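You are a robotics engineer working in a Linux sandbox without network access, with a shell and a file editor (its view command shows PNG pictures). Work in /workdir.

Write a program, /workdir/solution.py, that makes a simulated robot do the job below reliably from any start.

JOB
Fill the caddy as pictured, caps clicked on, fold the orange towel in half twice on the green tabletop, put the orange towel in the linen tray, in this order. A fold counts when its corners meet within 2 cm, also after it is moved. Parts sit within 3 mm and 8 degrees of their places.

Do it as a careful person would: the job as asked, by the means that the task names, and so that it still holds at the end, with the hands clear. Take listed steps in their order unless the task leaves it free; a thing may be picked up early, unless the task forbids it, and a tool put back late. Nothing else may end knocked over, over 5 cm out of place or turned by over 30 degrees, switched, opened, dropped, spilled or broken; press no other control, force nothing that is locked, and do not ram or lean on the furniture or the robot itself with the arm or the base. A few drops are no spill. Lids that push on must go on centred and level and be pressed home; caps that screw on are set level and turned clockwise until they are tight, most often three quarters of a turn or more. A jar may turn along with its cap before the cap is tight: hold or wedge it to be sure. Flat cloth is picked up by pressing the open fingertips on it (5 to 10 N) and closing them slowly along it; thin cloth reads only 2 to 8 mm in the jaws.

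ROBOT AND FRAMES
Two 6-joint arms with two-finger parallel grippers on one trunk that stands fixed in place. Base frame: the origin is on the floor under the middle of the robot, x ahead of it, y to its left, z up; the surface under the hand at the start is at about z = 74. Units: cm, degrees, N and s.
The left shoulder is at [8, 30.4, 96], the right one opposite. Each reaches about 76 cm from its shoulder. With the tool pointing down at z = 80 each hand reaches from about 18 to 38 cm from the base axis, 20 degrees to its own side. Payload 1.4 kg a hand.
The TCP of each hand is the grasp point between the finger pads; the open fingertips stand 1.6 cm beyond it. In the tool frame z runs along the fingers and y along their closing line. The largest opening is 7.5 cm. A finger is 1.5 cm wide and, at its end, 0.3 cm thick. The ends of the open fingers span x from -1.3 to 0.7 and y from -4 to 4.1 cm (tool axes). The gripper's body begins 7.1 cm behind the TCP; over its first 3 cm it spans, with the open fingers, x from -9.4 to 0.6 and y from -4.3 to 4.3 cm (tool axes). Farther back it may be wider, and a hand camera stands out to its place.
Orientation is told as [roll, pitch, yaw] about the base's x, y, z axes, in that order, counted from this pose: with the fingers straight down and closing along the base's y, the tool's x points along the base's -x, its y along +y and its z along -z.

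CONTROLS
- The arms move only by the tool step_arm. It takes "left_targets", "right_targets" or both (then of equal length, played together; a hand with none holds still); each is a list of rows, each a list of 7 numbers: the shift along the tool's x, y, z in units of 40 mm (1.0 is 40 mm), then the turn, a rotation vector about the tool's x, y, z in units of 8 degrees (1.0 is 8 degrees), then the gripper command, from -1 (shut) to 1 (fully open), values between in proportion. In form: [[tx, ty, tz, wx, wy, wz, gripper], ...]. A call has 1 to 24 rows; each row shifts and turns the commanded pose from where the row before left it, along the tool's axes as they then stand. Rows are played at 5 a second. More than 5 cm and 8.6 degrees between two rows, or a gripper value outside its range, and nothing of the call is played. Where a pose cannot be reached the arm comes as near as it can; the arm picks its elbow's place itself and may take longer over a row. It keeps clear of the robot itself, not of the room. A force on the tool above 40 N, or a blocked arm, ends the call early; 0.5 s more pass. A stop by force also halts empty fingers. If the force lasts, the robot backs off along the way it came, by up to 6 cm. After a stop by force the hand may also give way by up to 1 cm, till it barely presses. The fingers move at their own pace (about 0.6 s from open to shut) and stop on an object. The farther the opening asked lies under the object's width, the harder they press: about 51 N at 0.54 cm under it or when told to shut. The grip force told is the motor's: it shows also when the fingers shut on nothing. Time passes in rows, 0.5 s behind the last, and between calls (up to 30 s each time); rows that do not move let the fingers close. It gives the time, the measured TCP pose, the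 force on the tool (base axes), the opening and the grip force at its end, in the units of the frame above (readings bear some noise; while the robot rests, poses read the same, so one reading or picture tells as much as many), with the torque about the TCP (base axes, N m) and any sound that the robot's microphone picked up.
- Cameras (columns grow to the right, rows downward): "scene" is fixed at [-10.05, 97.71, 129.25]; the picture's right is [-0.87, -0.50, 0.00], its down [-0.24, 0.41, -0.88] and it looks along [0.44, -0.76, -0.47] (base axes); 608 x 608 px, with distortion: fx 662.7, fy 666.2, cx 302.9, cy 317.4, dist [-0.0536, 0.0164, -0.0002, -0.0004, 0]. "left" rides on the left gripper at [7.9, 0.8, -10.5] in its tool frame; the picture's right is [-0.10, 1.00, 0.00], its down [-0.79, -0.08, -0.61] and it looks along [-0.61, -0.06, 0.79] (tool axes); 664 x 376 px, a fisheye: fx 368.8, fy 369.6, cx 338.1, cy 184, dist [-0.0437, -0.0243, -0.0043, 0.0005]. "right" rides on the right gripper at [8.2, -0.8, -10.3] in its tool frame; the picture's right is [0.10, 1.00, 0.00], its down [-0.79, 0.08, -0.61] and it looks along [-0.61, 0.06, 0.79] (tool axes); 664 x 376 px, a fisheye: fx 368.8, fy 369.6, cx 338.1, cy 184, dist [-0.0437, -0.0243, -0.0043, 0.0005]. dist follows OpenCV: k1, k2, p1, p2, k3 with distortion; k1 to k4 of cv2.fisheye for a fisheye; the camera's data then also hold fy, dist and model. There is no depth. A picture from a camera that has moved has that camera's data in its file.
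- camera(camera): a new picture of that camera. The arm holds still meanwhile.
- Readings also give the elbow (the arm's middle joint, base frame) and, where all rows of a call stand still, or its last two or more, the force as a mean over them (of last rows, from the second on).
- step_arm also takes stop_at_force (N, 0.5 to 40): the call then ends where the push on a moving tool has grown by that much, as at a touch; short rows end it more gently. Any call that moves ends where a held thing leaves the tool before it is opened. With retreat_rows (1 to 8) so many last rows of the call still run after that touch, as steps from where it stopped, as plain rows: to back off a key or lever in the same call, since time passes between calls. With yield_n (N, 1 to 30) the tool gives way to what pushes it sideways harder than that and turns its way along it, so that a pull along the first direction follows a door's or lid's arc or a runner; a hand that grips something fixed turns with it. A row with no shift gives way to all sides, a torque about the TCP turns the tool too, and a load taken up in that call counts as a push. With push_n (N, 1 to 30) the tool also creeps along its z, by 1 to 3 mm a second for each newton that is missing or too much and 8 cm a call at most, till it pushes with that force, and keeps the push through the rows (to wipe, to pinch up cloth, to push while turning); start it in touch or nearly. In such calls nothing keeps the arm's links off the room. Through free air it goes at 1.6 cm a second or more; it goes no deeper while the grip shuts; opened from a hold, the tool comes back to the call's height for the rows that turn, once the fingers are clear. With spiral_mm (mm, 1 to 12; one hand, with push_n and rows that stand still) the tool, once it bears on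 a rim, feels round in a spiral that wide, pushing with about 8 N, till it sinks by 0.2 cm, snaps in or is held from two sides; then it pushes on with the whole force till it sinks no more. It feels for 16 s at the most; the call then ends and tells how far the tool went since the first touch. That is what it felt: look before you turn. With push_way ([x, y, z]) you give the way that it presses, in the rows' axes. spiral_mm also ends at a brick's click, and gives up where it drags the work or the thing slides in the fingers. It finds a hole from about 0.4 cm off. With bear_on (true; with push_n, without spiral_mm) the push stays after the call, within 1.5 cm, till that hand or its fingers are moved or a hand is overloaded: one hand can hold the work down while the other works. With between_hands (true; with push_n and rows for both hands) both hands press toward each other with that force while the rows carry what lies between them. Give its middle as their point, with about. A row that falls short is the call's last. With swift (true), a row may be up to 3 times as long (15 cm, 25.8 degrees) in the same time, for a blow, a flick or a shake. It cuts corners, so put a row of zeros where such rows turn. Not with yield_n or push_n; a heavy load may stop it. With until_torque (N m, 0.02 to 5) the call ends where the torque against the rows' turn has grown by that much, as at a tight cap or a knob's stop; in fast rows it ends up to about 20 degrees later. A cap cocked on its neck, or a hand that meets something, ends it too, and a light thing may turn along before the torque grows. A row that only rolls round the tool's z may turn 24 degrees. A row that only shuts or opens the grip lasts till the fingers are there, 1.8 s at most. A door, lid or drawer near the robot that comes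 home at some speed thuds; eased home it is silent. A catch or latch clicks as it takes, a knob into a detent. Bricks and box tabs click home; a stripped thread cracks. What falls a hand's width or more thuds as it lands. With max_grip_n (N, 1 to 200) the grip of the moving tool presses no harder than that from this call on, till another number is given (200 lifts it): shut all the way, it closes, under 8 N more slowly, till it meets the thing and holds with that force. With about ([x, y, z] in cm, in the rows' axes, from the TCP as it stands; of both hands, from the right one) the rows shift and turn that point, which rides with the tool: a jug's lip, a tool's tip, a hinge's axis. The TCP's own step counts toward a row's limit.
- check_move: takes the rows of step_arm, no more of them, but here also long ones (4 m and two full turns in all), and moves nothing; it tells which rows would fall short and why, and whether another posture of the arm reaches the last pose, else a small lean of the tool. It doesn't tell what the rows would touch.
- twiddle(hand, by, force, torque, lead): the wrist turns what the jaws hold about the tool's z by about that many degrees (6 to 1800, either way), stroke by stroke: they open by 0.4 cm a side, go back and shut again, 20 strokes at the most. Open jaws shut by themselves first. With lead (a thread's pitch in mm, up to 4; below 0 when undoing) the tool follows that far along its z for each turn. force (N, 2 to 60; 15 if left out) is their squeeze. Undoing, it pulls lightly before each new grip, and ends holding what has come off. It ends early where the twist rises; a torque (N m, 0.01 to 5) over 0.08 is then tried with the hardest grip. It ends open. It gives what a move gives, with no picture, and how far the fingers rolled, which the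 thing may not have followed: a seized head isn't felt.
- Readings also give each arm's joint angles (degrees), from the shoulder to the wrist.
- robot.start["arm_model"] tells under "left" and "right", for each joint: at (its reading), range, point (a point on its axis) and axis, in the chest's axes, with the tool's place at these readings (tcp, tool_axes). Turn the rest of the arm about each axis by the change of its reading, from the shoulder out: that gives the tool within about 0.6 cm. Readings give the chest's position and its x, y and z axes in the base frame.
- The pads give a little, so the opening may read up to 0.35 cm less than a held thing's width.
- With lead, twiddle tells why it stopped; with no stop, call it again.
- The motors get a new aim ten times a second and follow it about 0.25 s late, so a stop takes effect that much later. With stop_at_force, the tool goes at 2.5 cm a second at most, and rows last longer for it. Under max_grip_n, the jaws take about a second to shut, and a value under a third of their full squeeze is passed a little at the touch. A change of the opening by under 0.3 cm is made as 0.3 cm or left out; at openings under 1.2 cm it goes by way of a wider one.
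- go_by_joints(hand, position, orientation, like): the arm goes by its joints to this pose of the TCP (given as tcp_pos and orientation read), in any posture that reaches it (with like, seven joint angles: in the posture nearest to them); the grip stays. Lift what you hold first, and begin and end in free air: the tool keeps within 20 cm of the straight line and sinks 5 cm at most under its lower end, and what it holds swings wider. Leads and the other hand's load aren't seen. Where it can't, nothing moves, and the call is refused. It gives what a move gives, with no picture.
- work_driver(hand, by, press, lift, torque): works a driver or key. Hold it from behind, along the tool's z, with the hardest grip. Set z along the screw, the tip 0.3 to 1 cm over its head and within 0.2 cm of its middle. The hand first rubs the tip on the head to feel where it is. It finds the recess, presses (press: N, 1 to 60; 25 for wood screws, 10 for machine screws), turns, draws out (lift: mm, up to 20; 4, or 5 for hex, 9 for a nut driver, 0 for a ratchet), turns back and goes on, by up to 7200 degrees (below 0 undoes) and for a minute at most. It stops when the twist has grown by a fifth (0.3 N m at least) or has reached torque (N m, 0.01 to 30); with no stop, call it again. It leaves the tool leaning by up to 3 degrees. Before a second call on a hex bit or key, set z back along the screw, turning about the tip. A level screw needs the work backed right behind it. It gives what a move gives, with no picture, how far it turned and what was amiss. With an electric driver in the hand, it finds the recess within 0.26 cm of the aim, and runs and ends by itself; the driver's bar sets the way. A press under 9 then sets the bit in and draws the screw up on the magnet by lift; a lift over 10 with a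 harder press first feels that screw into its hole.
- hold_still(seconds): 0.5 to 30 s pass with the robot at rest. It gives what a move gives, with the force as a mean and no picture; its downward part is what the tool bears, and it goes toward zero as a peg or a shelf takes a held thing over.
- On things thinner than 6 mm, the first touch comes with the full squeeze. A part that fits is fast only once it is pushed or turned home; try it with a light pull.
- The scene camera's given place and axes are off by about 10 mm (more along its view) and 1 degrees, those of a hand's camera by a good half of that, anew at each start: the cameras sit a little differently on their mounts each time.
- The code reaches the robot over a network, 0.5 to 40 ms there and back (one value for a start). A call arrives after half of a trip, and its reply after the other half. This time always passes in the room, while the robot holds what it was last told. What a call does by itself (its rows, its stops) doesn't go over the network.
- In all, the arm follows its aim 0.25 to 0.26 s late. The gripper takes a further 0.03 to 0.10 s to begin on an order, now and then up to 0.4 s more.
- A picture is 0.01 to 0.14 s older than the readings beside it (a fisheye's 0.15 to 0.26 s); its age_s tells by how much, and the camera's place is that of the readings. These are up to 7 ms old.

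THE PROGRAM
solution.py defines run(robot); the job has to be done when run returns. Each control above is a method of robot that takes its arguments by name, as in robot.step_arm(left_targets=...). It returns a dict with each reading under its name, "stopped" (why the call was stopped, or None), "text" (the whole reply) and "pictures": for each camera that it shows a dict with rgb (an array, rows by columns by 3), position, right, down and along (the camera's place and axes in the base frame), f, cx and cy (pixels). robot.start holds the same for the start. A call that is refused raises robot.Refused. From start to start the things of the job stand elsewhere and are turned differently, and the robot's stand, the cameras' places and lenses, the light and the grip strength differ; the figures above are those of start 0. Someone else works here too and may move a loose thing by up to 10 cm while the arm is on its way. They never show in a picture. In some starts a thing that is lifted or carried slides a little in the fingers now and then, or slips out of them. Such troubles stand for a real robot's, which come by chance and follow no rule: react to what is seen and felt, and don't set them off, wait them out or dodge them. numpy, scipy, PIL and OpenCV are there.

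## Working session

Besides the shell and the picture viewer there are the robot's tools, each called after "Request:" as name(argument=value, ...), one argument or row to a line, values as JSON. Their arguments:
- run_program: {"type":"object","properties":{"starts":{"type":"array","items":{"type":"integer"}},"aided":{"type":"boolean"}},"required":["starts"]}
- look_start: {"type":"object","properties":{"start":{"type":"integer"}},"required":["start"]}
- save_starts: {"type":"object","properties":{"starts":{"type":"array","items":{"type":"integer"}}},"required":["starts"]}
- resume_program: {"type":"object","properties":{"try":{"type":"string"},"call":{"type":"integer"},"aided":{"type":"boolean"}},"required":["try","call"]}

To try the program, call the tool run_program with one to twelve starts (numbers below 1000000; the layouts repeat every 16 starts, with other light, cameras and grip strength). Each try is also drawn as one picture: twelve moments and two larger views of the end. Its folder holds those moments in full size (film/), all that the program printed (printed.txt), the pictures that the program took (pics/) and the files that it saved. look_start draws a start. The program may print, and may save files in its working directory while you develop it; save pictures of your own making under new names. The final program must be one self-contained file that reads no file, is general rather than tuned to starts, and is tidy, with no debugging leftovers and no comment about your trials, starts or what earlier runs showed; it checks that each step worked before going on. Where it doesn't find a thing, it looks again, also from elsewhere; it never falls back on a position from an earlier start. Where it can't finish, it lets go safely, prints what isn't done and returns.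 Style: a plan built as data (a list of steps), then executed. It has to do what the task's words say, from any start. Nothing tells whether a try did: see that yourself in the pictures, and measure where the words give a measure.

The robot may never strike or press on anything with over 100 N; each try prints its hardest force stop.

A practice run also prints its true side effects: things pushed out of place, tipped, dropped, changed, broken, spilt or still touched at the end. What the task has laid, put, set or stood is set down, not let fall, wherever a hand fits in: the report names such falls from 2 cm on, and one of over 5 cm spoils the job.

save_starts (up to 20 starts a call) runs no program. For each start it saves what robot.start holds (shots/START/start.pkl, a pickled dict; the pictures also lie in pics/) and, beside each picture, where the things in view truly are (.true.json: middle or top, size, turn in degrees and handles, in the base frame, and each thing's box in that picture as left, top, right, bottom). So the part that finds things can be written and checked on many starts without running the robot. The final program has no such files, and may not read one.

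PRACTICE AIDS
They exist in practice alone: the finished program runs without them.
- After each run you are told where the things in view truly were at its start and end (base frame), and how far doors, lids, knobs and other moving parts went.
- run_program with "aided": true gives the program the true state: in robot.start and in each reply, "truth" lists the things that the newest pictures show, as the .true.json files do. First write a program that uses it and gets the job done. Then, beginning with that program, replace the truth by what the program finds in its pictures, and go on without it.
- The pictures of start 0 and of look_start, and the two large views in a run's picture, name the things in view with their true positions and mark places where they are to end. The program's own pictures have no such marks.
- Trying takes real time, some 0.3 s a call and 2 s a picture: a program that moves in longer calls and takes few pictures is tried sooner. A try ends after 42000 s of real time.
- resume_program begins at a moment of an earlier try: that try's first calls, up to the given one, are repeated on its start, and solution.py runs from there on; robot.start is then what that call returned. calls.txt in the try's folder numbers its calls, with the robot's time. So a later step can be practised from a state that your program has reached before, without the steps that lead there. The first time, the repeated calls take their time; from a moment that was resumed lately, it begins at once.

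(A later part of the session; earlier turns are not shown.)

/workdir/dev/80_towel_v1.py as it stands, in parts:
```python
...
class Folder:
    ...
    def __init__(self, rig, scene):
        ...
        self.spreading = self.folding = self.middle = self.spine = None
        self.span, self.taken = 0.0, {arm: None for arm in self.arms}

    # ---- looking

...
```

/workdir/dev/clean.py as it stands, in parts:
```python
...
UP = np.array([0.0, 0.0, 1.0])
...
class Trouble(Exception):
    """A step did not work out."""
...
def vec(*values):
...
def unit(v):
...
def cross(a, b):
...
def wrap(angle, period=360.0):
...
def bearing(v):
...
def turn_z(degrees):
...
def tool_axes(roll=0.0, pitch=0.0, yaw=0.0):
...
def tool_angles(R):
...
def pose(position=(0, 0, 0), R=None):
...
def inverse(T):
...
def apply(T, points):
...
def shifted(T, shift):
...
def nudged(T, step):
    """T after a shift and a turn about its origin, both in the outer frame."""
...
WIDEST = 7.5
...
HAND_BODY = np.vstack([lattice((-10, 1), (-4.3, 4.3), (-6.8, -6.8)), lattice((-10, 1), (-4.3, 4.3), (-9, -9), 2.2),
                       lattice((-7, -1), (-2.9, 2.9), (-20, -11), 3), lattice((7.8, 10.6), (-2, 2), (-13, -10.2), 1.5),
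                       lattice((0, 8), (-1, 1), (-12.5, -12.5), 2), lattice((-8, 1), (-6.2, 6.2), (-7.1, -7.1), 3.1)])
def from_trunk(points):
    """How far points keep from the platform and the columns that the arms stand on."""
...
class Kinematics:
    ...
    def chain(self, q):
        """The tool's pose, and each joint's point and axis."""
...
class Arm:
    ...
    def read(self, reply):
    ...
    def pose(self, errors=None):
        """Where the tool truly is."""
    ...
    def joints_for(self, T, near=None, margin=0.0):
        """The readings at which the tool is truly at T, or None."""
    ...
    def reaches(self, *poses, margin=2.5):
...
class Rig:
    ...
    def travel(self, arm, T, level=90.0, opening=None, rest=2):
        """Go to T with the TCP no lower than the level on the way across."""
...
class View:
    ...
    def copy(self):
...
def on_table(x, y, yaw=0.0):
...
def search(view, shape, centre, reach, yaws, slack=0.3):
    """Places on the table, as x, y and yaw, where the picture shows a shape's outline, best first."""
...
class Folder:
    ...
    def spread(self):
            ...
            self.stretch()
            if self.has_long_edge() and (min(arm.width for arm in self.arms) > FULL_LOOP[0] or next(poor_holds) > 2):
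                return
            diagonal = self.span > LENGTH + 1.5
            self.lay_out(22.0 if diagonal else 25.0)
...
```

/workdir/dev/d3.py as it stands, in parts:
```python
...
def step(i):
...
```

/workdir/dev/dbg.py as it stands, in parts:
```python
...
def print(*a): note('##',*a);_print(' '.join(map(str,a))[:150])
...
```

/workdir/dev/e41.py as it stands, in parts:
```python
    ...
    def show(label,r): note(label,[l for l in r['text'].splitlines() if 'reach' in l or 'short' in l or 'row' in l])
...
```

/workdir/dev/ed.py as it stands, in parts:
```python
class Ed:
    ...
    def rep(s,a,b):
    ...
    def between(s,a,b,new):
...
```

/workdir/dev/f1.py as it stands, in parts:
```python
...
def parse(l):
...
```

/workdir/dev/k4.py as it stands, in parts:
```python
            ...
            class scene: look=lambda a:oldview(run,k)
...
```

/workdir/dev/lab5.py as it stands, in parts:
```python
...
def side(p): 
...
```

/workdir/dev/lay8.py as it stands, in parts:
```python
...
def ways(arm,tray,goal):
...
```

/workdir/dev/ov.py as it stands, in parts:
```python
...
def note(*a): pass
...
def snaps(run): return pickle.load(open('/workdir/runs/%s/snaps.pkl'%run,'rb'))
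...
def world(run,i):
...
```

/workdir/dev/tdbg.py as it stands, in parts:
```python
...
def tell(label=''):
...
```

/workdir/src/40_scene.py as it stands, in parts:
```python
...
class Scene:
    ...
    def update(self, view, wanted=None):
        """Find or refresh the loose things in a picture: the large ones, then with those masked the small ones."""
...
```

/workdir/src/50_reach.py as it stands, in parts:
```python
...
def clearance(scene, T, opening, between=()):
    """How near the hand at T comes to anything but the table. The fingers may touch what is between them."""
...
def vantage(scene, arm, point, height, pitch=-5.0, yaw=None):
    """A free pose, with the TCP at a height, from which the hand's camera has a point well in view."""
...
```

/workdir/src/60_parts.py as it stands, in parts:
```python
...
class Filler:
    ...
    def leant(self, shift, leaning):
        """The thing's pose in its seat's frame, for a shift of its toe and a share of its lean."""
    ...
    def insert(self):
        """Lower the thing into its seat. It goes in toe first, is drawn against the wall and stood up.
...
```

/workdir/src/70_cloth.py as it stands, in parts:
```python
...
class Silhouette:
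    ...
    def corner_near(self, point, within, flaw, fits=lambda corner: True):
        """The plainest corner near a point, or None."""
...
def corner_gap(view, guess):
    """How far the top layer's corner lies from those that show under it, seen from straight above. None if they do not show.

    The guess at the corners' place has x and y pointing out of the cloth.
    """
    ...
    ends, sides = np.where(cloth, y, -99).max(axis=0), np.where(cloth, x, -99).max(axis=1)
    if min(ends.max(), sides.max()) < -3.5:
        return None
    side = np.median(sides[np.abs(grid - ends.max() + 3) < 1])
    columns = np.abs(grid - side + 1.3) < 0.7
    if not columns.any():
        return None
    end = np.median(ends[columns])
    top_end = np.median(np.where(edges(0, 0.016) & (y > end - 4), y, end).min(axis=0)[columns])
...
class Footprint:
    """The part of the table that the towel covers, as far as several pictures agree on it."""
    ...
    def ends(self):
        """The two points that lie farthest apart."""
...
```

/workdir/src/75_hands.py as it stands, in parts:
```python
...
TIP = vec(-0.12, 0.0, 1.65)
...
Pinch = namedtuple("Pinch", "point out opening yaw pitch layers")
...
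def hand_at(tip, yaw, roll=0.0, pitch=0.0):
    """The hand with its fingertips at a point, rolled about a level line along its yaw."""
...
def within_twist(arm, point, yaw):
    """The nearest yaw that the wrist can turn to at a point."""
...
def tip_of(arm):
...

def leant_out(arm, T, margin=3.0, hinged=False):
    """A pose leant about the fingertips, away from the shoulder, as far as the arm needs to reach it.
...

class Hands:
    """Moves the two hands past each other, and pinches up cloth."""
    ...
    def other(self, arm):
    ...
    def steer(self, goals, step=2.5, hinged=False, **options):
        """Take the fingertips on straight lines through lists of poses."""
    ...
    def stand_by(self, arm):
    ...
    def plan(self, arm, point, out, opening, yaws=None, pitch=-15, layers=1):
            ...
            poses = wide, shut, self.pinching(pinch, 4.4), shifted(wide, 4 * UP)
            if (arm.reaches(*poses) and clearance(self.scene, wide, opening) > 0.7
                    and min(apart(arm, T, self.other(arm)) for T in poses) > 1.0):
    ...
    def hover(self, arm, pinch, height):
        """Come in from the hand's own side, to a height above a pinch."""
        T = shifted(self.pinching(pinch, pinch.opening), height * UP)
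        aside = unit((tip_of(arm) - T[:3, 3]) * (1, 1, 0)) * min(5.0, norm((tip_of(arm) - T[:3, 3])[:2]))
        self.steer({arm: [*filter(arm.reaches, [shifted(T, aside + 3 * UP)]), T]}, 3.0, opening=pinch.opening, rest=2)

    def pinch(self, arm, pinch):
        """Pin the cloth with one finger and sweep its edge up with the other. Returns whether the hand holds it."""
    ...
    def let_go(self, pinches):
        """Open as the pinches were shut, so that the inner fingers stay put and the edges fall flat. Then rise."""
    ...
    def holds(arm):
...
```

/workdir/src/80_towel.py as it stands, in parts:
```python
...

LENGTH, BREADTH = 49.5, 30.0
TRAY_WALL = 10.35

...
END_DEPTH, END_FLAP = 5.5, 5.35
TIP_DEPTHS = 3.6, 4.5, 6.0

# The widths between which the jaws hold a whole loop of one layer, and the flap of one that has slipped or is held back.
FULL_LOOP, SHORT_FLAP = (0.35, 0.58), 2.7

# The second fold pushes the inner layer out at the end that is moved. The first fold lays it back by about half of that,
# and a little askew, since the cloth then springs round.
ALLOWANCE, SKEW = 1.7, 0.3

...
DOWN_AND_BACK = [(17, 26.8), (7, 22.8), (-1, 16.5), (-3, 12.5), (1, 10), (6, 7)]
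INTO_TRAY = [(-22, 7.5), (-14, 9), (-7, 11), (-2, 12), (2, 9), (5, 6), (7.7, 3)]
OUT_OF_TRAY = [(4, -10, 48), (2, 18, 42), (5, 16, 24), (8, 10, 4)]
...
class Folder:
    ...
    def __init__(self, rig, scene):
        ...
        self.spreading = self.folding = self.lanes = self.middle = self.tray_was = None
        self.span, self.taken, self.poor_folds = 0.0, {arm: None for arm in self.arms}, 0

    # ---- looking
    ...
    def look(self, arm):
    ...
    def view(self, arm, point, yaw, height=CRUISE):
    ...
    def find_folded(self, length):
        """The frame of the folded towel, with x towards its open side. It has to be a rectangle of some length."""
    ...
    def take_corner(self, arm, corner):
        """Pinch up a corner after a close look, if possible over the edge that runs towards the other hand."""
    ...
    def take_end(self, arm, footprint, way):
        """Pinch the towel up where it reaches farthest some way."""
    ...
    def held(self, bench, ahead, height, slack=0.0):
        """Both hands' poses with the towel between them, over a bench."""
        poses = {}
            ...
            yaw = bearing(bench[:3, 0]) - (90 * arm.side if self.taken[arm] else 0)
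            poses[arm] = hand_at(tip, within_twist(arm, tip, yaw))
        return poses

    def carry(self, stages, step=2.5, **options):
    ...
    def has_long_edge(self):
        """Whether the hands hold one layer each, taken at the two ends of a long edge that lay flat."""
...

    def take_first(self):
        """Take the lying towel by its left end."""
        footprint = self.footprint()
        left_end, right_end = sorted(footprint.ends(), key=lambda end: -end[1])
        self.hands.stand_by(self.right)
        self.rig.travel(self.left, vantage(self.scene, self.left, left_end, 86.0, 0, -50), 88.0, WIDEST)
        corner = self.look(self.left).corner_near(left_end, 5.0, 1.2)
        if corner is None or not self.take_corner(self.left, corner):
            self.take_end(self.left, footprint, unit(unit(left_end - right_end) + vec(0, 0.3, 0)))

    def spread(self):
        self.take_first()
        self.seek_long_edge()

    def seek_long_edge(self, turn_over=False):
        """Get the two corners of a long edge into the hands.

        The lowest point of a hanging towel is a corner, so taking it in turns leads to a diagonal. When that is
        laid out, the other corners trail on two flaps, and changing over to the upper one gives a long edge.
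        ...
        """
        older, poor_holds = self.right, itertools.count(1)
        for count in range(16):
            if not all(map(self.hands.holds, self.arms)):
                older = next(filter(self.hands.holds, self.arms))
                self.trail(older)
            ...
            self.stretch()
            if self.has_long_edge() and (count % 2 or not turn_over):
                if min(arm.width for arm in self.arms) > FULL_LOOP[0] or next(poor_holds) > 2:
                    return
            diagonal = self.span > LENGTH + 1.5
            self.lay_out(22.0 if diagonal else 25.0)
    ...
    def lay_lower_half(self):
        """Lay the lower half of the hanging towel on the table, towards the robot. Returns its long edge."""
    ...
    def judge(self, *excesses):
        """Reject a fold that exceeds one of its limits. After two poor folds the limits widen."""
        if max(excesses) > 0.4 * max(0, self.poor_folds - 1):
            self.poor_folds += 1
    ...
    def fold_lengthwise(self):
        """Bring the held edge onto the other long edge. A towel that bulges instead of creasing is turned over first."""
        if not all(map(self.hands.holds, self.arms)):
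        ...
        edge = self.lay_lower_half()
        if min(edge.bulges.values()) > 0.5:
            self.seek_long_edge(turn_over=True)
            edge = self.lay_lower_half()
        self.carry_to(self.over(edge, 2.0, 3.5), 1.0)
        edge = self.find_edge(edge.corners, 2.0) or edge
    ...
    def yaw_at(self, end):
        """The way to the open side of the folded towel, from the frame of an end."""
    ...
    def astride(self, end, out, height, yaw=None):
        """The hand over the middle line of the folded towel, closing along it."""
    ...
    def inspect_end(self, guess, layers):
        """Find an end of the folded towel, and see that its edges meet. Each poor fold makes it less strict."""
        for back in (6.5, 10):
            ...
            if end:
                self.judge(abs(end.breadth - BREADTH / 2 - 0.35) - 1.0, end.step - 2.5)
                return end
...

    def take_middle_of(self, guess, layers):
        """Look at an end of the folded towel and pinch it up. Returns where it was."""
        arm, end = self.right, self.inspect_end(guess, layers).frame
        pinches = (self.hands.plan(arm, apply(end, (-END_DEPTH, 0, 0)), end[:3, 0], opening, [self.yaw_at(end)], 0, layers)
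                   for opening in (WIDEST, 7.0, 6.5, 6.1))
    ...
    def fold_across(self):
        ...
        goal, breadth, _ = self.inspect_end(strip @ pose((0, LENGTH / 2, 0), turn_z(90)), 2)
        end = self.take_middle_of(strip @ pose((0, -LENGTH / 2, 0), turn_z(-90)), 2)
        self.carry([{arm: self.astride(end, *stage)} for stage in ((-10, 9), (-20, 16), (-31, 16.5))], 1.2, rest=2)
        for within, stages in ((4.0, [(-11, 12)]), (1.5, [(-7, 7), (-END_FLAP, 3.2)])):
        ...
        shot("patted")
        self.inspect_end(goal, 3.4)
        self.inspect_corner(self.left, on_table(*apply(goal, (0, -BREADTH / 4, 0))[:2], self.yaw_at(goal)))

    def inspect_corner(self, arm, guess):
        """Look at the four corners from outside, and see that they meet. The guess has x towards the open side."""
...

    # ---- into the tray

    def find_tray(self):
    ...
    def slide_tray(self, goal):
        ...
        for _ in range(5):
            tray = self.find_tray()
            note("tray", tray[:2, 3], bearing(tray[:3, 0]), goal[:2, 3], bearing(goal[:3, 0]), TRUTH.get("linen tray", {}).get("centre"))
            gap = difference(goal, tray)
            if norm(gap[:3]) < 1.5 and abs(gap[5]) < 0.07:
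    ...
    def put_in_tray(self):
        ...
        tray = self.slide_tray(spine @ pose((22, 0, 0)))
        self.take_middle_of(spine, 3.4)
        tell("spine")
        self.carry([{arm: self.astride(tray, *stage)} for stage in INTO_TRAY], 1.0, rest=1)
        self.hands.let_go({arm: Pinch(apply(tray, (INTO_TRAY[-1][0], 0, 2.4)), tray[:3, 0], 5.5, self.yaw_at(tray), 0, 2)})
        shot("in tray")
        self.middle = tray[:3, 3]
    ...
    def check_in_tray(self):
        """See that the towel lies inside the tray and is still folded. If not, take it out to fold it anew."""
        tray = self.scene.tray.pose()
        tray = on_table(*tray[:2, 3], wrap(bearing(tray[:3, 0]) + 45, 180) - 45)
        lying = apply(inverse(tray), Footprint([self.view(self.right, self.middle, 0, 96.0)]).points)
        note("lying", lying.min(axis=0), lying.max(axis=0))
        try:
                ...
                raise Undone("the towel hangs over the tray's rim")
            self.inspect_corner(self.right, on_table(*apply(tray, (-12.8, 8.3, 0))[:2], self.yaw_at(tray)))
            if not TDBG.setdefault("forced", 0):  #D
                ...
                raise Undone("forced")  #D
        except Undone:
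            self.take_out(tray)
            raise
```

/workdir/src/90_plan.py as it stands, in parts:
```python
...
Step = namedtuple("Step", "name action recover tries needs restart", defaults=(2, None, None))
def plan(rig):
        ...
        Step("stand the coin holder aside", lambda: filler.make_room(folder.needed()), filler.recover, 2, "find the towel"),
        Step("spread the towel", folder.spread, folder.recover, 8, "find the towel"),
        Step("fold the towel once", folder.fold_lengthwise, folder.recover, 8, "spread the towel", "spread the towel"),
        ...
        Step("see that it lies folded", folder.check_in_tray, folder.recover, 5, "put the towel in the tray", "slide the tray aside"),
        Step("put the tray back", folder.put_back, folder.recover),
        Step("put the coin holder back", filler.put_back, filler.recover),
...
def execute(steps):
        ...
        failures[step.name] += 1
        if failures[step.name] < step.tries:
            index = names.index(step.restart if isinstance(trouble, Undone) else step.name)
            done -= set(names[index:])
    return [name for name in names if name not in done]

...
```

```bash
cd /workdir; cat > dev/n7.py <<'E'
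exec(open('/workdir/dev/ov.py').read())
rows=[]
for run in ['089_start79','089_start78','088_start72']+['092_start%d'%k for k in (80,81,82,83,86,90)]:
    rig=None
    for l in open('runs/%s/log.txt'%run):
        m=re.search(r'\[(\d+) c\d+\] (pinched |ASTRAY \[")(left|right)',l)
        if not m: continue
        i=int(m.group(1));s=snaps(run)[i]
        if rig is None: rig,sc,snap=world(run,i)
        arm=getattr(rig,m.group(3));vars(arm).update(copy.deepcopy(s['arms'][arm.name]))
        T=arm.pose();T=shifted(T,(74-tip_of(arm)[2])*UP);q=arm.joints_for(T)
        if q is None: continue
        F,J,_=arm.kin.chain(q)
        rows.append((from_trunk(np.linspace(J[3],J[4],5)),m.group(2)[0],run,i,arm.name,tip_of(arm).round(),tool_angles(T[:3,:3]).round(),q.round(),round(from_trunk(apply(F,HAND_BODY)),1),[round(float(from_trunk(np.linspace(J[k],J[k+1],9))),1) for k in (2,3,4)]))
rows.sort(key=lambda r:min(r[-2]+4,min(r[-1])))
for r in rows[:22]+[r for r in rows[22:] if r[1]=='A']: print(*r[1:])
E
python3 dev/n7.py
```

```text
A 089_start78 6 left [22.  9. 86.] [  0.  -9. -51.] [ 52.  21. 138.  13.  89.  -1.] 0.0 [11.4, 12.4, 8.3]
A 092_start80 243 left [17.  9. 88.] [  0.  -0. -50.] [ 61.  24. 133.  19.  91.   8.] 0.0 [11.3, 10.0, 6.0]
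A 092_start80 247 left [17.  9. 89.] [  0.  -0. -50.] [ 61.  24. 133.  19.  91.   8.] 0.0 [11.3, 9.8, 5.9]
A 092_start81 27 left [22. 18. 89.] [  0. -10. -90.] [ 39.  10. 154.   9.  81. -49.] 0.0 [7.3, 12.3, 7.4]
p 089_start79 114 right [28.  3. 78.] [ 5. -5. -0.] [ 51.  41. 102.  30.  90.  55.] 0.6 [13.9, 19.3, 15.9]
A 092_start83 72 left [31. 37. 79.] [  0. -19.   3.] [-17.  17. 147.  -1.  84. -16.] 0.6 [9.1, 15.9, 15.4]
A 092_start83 82 left [21. 42. 78.] [  1. -36. 125.] [-17.  21. 147.  28. 123. 110.] 0.9 [9.3, 14.7, 9.4]
A 092_start80 234 left [23.  4. 78.] [-5.  5. 44.] [ 46.  26. 133.  13.  86.  86.] 1.1 [11.5, 15.7, 11.7]
p 089_start78 148 left [28. 12. 78.] [-4. -5. 42.] [ 33.  23. 136.  17.  93.  73.] 1.2 [11.2, 18.4, 14.3]
p 092_start82 153 left [26.  6. 78.] [-5.  0. 46.] [ 43.  27. 130.  17.  90.  88.] 1.3 [12.1, 17.3, 13.4]
A 092_start83 176 left [28. -2. 78.] [-5. -5. 44.] [ 51.  38. 110.  30.  94.  93.] 1.4 [12.9, 17.5, 14.2]
p 092_start86 159 right [28. -4. 78.] [ 5. -0. -1.] [ 43.  35. 114.  25.  86.  46.] 1.5 [13.6, 20.7, 16.9]
p 092_start86 246 left [29. -0. 78.] [-5. -5. 28.] [ 48.  36. 111.  26.  92.  74.] 1.5 [13.3, 19.5, 16.0]
p 092_start81 300 left [27.  5. 78.] [-5. -0. 38.] [ 43.  30. 125.  20.  88.  82.] 1.6 [12.5, 18.5, 14.6]
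p 092_start86 222 right [29. -6. 78.] [  5.  -5. -12.] [ 41.  31. 121.  19.  91.  55.] 1.6 [12.4, 20.3, 16.7]
p 092_start86 212 right [29.  4. 78.] [  5.  -6. -10.] [52. 43. 98. 29. 92. 63.] 1.8 [14.4, 20.2, 17.0]
p 092_start81 111 right [29.  1. 78.] [  4.  -3. -10.] [ 48.  40. 104.  31.  90.  58.] 2.0 [13.3, 20.9, 17.4]
p 092_start82 123 left [29.  6. 78.] [-5. -5. 24.] [ 42.  31. 120.  20.  92.  65.] 2.0 [12.2, 20.1, 16.6]
p 089_start78 182 right [26. -4. 78.] [4. 5. 6.] [ 45.  38. 109.  34.  84.  39.] 2.1 [12.8, 20.6, 16.6]
A 092_start80 239 left [27.  5. 78.] [-6.  5. 34.] [ 40.  31. 123.  18.  85.  70.] 2.1 [12.3, 19.9, 16.1]
p 092_start82 119 right [29.  6. 78.] [ 5. -5. -8.] [52. 46. 93. 36. 91. 62.] 2.1 [15.6, 20.6, 17.4]
p 092_start82 144 left [27.  4. 78.] [-5.  5. 37.] [ 42.  32. 122.  20.  84.  78.] 2.1 [12.2, 19.1, 15.2]
A 089_start79 169 left [29.  0. 78.] [-5. -5. 37.] [ 48.  35. 113.  24.  95.  84.] 2.4 [13.6, 19.0, 15.6]
A 088_start72 288 right [ 52. -26.  75.] [ 6. -4. 35.] [  3.  64.  58.  60.  82. -31.] 26.2 [19.6, 42.7, 40.0]
```

```bash
cd /workdir; cp -r src /tmp/src_092; python3 - <<'E'
import sys;sys.path.insert(0,'dev')
from ed import Ed
with Ed('src/80_towel.py') as e:
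    e.rep('''TIP_DEPTHS = 3.6, 4.5, 6.0
''','''TIP_DEPTHS, SPINE_DEPTHS = (3.6, 4.5, 6.0), (4.8, 4.2, 5.5)
''')
    e.rep('''FULL_LOOP, SHORT_FLAP = (0.35, 0.58), 2.7
''','''FULL_LOOP, SHORT_FLAP = (0.35, 0.58), 2.7

# Jaws that stand wider than this on the folded towel hold a pleat, which would pull out and shift the layers.
FOUR_LAYERS = 1.08
''')
    e.rep('''        self.span, self.taken, self.poor_folds = 0.0, {arm: None for arm in self.arms}, 0
''','''        self.span, self.taken = 0.0, {arm: None for arm in self.arms}
        self.fresh_starts = self.poor_folds = 0
''')
    e.rep('''        """Both hands' poses with the towel between them, over a bench."""''','''        """Both hands' poses with the towel between them, over a bench. They lean back from what stands beyond it."""''')
    e.rep('''            poses[arm] = hand_at(tip, within_twist(arm, tip, yaw))
''','''            upright = hand_at(tip, within_twist(arm, tip, yaw))
            leaning = (leant(upright, -bench[:3, 1], lean) for lean in range(0, 40, 5))
            poses[arm] = next((T for T in leaning if clearance(self.scene, T, 5.0) > 0.5), upright)
''')
    e.between('''    def take_first(self):''','''        The lowest point of a hanging towel''','''    def take_first(self):
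        """Take the lying towel by its left end. If that has to be done again and again, take it at other places too."""
        footprint, turn = self.footprint(), (0, 0, -70, 0, 60)[self.fresh_starts % 5]
        left_end, right_end = sorted(footprint.ends(), key=lambda end: -end[1])
        self.fresh_starts += 1
        self.hands.stand_by(self.right)
        self.rig.travel(self.left, vantage(self.scene, self.left, left_end, 86.0, 0, -50), 88.0, WIDEST)
        corner = self.look(self.left).corner_near(left_end, 5.0, 1.2)
        if turn or corner is None or not self.take_corner(self.left, corner):
            self.take_end(self.left, footprint, turn_z(turn) @ unit(unit(left_end - right_end) + vec(0, 0.3, 0)))

    def spread(self):
        """Get the two corners of a long edge into the hands.

''')
    e.rep('''        older, poor_holds = self.right, itertools.count(1)
        for count in range(16):
''','''        older, poor_holds = self.right, itertools.count(1)
        self.take_first()
        for _ in range(20):
''')
    e.rep('''            if self.has_long_edge() and (count % 2 or not turn_over):
                if min(arm.width for arm in self.arms) > FULL_LOOP[0] or next(poor_holds) > 2:
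                    return
''','''            if self.has_long_edge() and (min(arm.width for arm in self.arms) > FULL_LOOP[0] or next(poor_holds) > 2):
                return
''')
    e.rep('''Bring the held edge onto the other long edge. A towel that bulges instead of creasing is turned over first.''','''Bring the held edge onto the other long edge.''')
    e.rep('''        if min(edge.bulges.values()) > 0.5:
            self.seek_long_edge(turn_over=True)
            edge = self.lay_lower_half()
''','')
    e.rep('''After two poor folds the limits widen."""
        if max(excesses) > 0.4 * max(0, self.poor_folds - 1):''','''After two poor folds the limits slowly widen."""
        if max(excesses) > 0.1 * max(0, self.poor_folds - 1):''')
    e.rep('''and see that its edges meet. Each poor fold makes it less strict."""''','''and see that its edges meet."""''')
    e.rep('''abs(end.breadth - BREADTH / 2 - 0.35) - 1.0''','''abs(end.breadth - BREADTH / 2 - 0.2) - 1.4''')
    e.rep('''    def take_middle_of(self, guess, layers):''','''    def take_middle_of(self, guess, layers, depth):''')
    e.rep('''apply(end, (-END_DEPTH, 0, 0))''','''apply(end, (-depth, 0, 0))''')
    e.rep('''turn_z(-90)), 2)
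''','''turn_z(-90)), 2, END_DEPTH)
''')
    e.between('''        self.inspect_end(goal, 3.4)
''','''    # ---- into the tray''','''
    def inspect_corners(self, arm, corner, yaw):
        """Look at the four corners from straight above, and see that they meet. The yaw is the way to the open side."""
        guess, gaps = pose(corner, turn_z(yaw)), []
        turns = [tool_axes(0, 21 - 2.5 * back, way) for back in (0, 4) for way in (-90, -120, -60, 90, -105, 60, -75, 120)]
        ray = vec(-math.sin(math.radians(21)), 0, math.cos(math.radians(21)))
        places = (pose(apply(guess, (-0.5, -0.5, 0)) - R @ (21.5 * ray + arm.mount[:3, 3]), R) for R in turns)
        self.hands.stand_by(self.hands.other(arm))
        for place in itertools.islice((T for T in places if arm.reaches(T) and clearance(self.scene, T, WIDEST) > 1.5), 2):
            self.rig.travel(arm, place, 88.0, WIDEST)
            gaps.append(corner_gap(self.scene.look(arm), guess))
            note("stack", arm.name, 0, guess[:2, 3], round(yaw, 1), tool_angles(place[:3, :3]), gaps)
        gaps = [gap for gap in gaps if gap is not None]
        if not gaps:
            raise Trouble("the towel's corners do not show")
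        self.judge(min(gaps) - MEETING)

    def check_on_table(self):
        stack = self.find_folded(LENGTH / 2)
        end = self.inspect_end(stack @ pose((0, LENGTH / 4, 0), turn_z(90)), 3.4)
        self.inspect_corners(self.left, apply(end.frame, (0, BREADTH / 4 - end.breadth, 1.6)), self.yaw_at(end.frame))

''')
    e.rep('''LENGTH, BREADTH = 49.5, 30.0
''','''LENGTH, BREADTH, MEETING = 49.5, 30.0, 1.9
''')
    e.rep('''        self.take_middle_of(spine, 3.4)
        tell("spine")
        self.carry([{arm: self.astride(tray, *stage)} for stage in INTO_TRAY], 1.0, rest=1)
        self.hands.let_go({arm: Pinch(apply(tray, (INTO_TRAY[-1][0], 0, 2.4)), tray[:3, 0], 5.5, self.yaw_at(tray), 0, 2)})
''','''        for depth in SPINE_DEPTHS:
            if self.hands.holds(arm):
                self.hands.let_go({arm: Pinch(tip_of(arm), spine[:3, 0], 6.0, self.yaw_at(spine), 0, 2)})
                tell("regrip")
            spine = self.take_middle_of(spine, 3.4, depth)
            if arm.width < FOUR_LAYERS:
                break
        tell("spine")
        self.carry([{arm: self.astride(tray, out - depth, height)} for out, height in INTO_TRAY], 1.0, rest=1)
        self.hands.let_go({arm: Pinch(apply(tray, (INTO_TRAY[-1][0] - depth, 0, 2.4)), tray[:3, 0], 5.5, self.yaw_at(tray), 0, 2)})
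''')
    e.rep('''INTO_TRAY = [(-22, 7.5), (-14, 9), (-7, 11), (-2, 12), (2, 9), (5, 6), (7.7, 3)]''','''INTO_TRAY = [(-16.5, 7.5), (-8.5, 9), (-1.5, 11), (3.5, 12), (7.5, 9), (10.5, 6), (13.2, 3)]''')
    e.between('''            self.inspect_corner(self.right,''','''        except Undone:
            self.take_out''','''            self.inspect_corners(self.right, apply(tray, (-13, 6.9, 2)), self.yaw_at(tray))
''')
with Ed('src/75_hands.py') as e:
    e.between('''def leant_out(''','''class Hands:''','''def leant(T, axis, angle):
    """A pose turned about a line through the fingertips."""
    return nudged(T @ pose(TIP), np.r_[0, 0, 0, math.radians(angle) * axis]) @ pose(-TIP)


def leant_out(arm, T, margin=3.0, hinged=False):
    """A pose leant away from the shoulder, as far as the arm needs to reach it.

    A hinged hand only rolls, so that cloth still hangs straight from it.
    """
    tip = apply(T, TIP)
    axis = cross(unit((tip - arm.kin.points[0]) * (1, 1, 0)), UP)
    if hinged:
        axis = unit(T[:3, 0] * (1, 1, 0) * (T[:3, 0] @ axis))
    for lean in (*range(0, 80, 2), *range(-2, -30, -2)):
        if arm.reaches(leant(T, axis, lean), margin=margin):
            return leant(T, axis, lean)
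    raise Trouble(f"the {arm.name} hand cannot reach {tip.round(1)}")


def off_trunk(T):
    return from_trunk(apply(T, HAND_BODY)) > 2.8


''')
    e.rep('''            if (arm.reaches(*poses) and clearance''','''            if (all(map(off_trunk, poses)) and arm.reaches(*poses) and clearance''')
    e.rep('''        self.steer({arm: [*filter(arm.reaches, [shifted(T, aside + 3 * UP)]), T]}, 3.0, opening=pinch.opening, rest=2)''','''        ways = [way for way in (shifted(T, aside + 3 * UP), shifted(T, 8 * UP)) if off_trunk(way) and arm.reaches(way)]
        self.steer({arm: [*ways[:1], T]}, 3.0, opening=pinch.opening, rest=2)''')
    e.rep('''Come in from the hand's own side, to a height above a pinch.''','''Come to a height above a pinch, from the hand's own side or else from above.''')
with Ed('src/90_plan.py') as e:
    e.between('''        Step("spread the towel"''','''        Step("put the tray back"''','''        Step("spread the towel", folder.spread, folder.recover, 20, "find the towel"),
        Step("fold the towel once", folder.fold_lengthwise, folder.recover, 8, "spread the towel", "spread the towel"),
        Step("fold the towel again", folder.fold_across, folder.recover, 8, "fold the towel once", "spread the towel"),
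        Step("see that its corners meet", folder.check_on_table, folder.recover, 8, "fold the towel again", "spread the towel"),
        Step("put the towel in the tray", folder.put_in_tray, folder.recover, 6, "fold the towel again", "slide the tray aside"),
        Step("see that it lies folded", folder.check_in_tray, folder.recover, 6, "put the towel in the tray", "slide the tray aside"),
''')
E
cat dev/ed.py; dev/clean.sh; diff -r /tmp/src_092 src | grep -c '^[<>]'; sed -n '/def take_first/,/def over/p' src/80_towel.py; sed -n '/def fold_across/,/def find_tray/p' src/80_towel.py
```

```text
class Ed:
    def __init__(s,f): s.f='/workdir/'+f;s.s=open(s.f).read()
    def rep(s,a,b):
        assert s.s.count(a)==1,(s.s.count(a),a);s.s=s.s.replace(a,b);return s
    def between(s,a,b,new):
        i=s.s.index(a);j=s.s.index(b,i) if b else len(s.s);s.s=s.s[:i]+new+s.s[j:];return s
    def __enter__(s): return s
    def __exit__(s,t,*a):
        if t is None: open(s.f,'w').write(s.s)
2690 lines; unused: [] long: []
141
    def take_first(self):
        """Take the lying towel by its left end. If that has to be done again and again, take it at other places too."""
        footprint, turn = self.footprint(), (0, 0, -70, 0, 60)[self.fresh_starts % 5]
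        left_end, right_end = sorted(footprint.ends(), key=lambda end: -end[1])
        self.fresh_starts += 1
        self.hands.stand_by(self.right)
        self.rig.travel(self.left, vantage(self.scene, self.left, left_end, 86.0, 0, -50), 88.0, WIDEST)
        corner = self.look(self.left).corner_near(left_end, 5.0, 1.2)
        if turn or corner is None or not self.take_corner(self.left, corner):
            self.take_end(self.left, footprint, turn_z(turn) @ unit(unit(left_end - right_end) + vec(0, 0.3, 0)))

    def spread(self):
        """Get the two corners of a long edge into the hands.

        The lowest point of a hanging towel is a corner, so taking it in turns leads to a diagonal. When that is
        laid out, the other corners trail on two flaps, and changing over to the upper one gives a long edge.
        From then on both hands change over, which turns the towel over each time, until they have a good hold
        of an edge that lay flat.
        """
        older, poor_holds = self.right, itertools.count(1)
        self.take_first()
        for _ in range(20):
            if not all(map(self.hands.holds, self.arms)):
                older = next(filter(self.hands.holds, self.arms))
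                self.trail(older)
                self.take_tail(self.hands.other(older), *self.lanes[older.name])
            self.middle = apply(self.spreading, (8, 0, 0))
            self.stretch()
            if self.has_long_edge() and (min(arm.width for arm in self.arms) > FULL_LOOP[0] or next(poor_holds) > 2):
                return
            diagonal = self.span > LENGTH + 1.5
            self.lay_out(22.0 if diagonal else 25.0)
            if diagonal:
                if not self.change_over(self.right, 17.0):
                    self.take_tail(self.right, *apply(self.spreading, [(18, -29, 0), (6, 5, 0)]))
                    self.change_over(self.left)
            elif self.span < LENGTH - 8:
                self.release(older)
            elif self.change_over(older):
                self.change_over(self.hands.other(older), beyond=LENGTH - 7)
        raise Trouble("the towel will not spread")

    # ---- the first fold

    def over(self, edge, short, height, slack=0.0):
    def fold_across(self):
        """Lay the right end of the strip on its left end, crease on crease."""
        arm, strip = self.right, self.find_folded(LENGTH)
        goal, breadth, _ = self.inspect_end(strip @ pose((0, LENGTH / 2, 0), turn_z(90)), 2)
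        end = self.take_middle_of(strip @ pose((0, -LENGTH / 2, 0), turn_z(-90)), 2, END_DEPTH)
        self.carry([{arm: self.astride(end, *stage)} for stage in ((-10, 9), (-20, 16), (-31, 16.5))], 1.2, rest=2)
        for within, stages in ((4.0, [(-11, 12)]), (1.5, [(-7, 7), (-END_FLAP, 3.2)])):
            moved = self.find_end(goal, within, 2, breadth)
            goal = moved.frame @ pose((0, -0.2, 0)) if moved else goal
            self.carry([{arm: self.astride(goal, *stage)} for stage in stages], 1.1, rest=2)
            tell("on the way")
        self.hands.let_go({arm: Pinch(apply(goal, (-END_FLAP, 0, 3.0)), goal[:3, 0], 6.5, self.yaw_at(goal), 0, 0)})
        self.middle = apply(goal, (-LENGTH / 4, 0, 0))
        tell("across")
        pats = [self.astride(goal @ pose((0, aside, 0)), -2.2, height) for aside in (0, -5.5) for height in (6, 0.8, 0.8, 6)]
        self.rig.set_jaws([arm], 0.0, rest=2)
        self.hands.steer({arm: pats}, 1.0)
        shot("patted")

    def inspect_corners(self, arm, corner, yaw):
        """Look at the four corners from straight above, and see that they meet. The yaw is the way to the open side."""
        guess, gaps = pose(corner, turn_z(yaw)), []
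        turns = [tool_axes(0, 21 - 2.5 * back, way) for back in (0, 4) for way in (-90, -120, -60, 90, -105, 60, -75, 120)]
        ray = vec(-math.sin(math.radians(21)), 0, math.cos(math.radians(21)))
        places = (pose(apply(guess, (-0.5, -0.5, 0)) - R @ (21.5 * ray + arm.mount[:3, 3]), R) for R in turns)
        self.hands.stand_by(self.hands.other(arm))
        for place in itertools.islice((T for T in places if arm.reaches(T) and clearance(self.scene, T, WIDEST) > 1.5), 2):
            self.rig.travel(arm, place, 88.0, WIDEST)
            gaps.append(corner_gap(self.scene.look(arm), guess))
            note("stack", arm.name, 0, guess[:2, 3], round(yaw, 1), tool_angles(place[:3, :3]), gaps)
        gaps = [gap for gap in gaps if gap is not None]
        if not gaps:
            raise Trouble("the towel's corners do not show")
        self.judge(min(gaps) - MEETING)

    def check_on_table(self):
        stack = self.find_folded(LENGTH / 2)
        end = self.inspect_end(stack @ pose((0, LENGTH / 4, 0), turn_z(90)), 3.4)
        self.inspect_corners(self.left, apply(end.frame, (0, BREADTH / 4 - end.breadth, 1.6)), self.yaw_at(end.frame))

    # ---- into the tray

    def find_tray(self):
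```

```bash
cd /workdir; python3 - <<'E'
import sys;sys.path.insert(0,'dev')
from ed import Ed
with Ed('src/70_cloth.py') as e:
    e.rep('''seen from straight above. None if they do not show.

    The guess at the corners' place has x and y pointing out of the cloth.''','''seen from straight above.

    The guess at the corners' place has x and y pointing out of the cloth. Where there is no corner, the gap is endless.''')
    e.rep('''    if min(ends.max(), sides.max()) < -3.5:
        return None
''','''    if min(ends.max(), sides.max()) < -3.5:
        return math.inf
''')
    e.rep('''    if not columns.any():
        return None
''','''    if not columns.any():
        return math.inf
''')
with Ed('src/80_towel.py') as e:
    e.rep('49.5, 30.0, 1.9','49.5, 30.0, 1.95')
    e.rep('''        gaps = [gap for gap in gaps if gap is not None]
        if not gaps:
            raise Trouble("the towel's corners do not show")
''','''        if not gaps:
            raise Trouble("the hand finds no place to look at the corners from")
''')
    e.rep('''        tray = self.scene.tray.pose()
        tray = on_table(*tray[:2, 3], wrap(bearing(tray[:3, 0]) + 45, 180) - 45)
        lying = apply(inverse(tray), Footprint([self.view(self.right, self.middle, 0, 96.0)]).points)
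''','''        tray = self.find_tray()
        lying = apply(inverse(tray), Footprint([self.view(self.right, tray[:3, 3], 0, 96.0)]).points)
''')
with Ed('src/90_plan.py') as e:
    e.rep('''        if failures[step.name] < step.tries:
            index = names.index(step.restart if isinstance(trouble, Undone) else step.name)
            done -= set(names[index:])
''','''        back = names.index(step.restart if isinstance(trouble, Undone) else step.name)
        done -= set(names[back:])
        if failures[step.name] < step.tries:
            index = back
''')
E
dev/clean.sh; dev/fb.sh "tries=None"; python3 -c "
import ast;ast.parse(open('/workdir/solution.py').read())"; python3 -m pyflakes dev/clean.py 2>/dev/null | head
```

```text
2689 lines; unused: [] long: []
```

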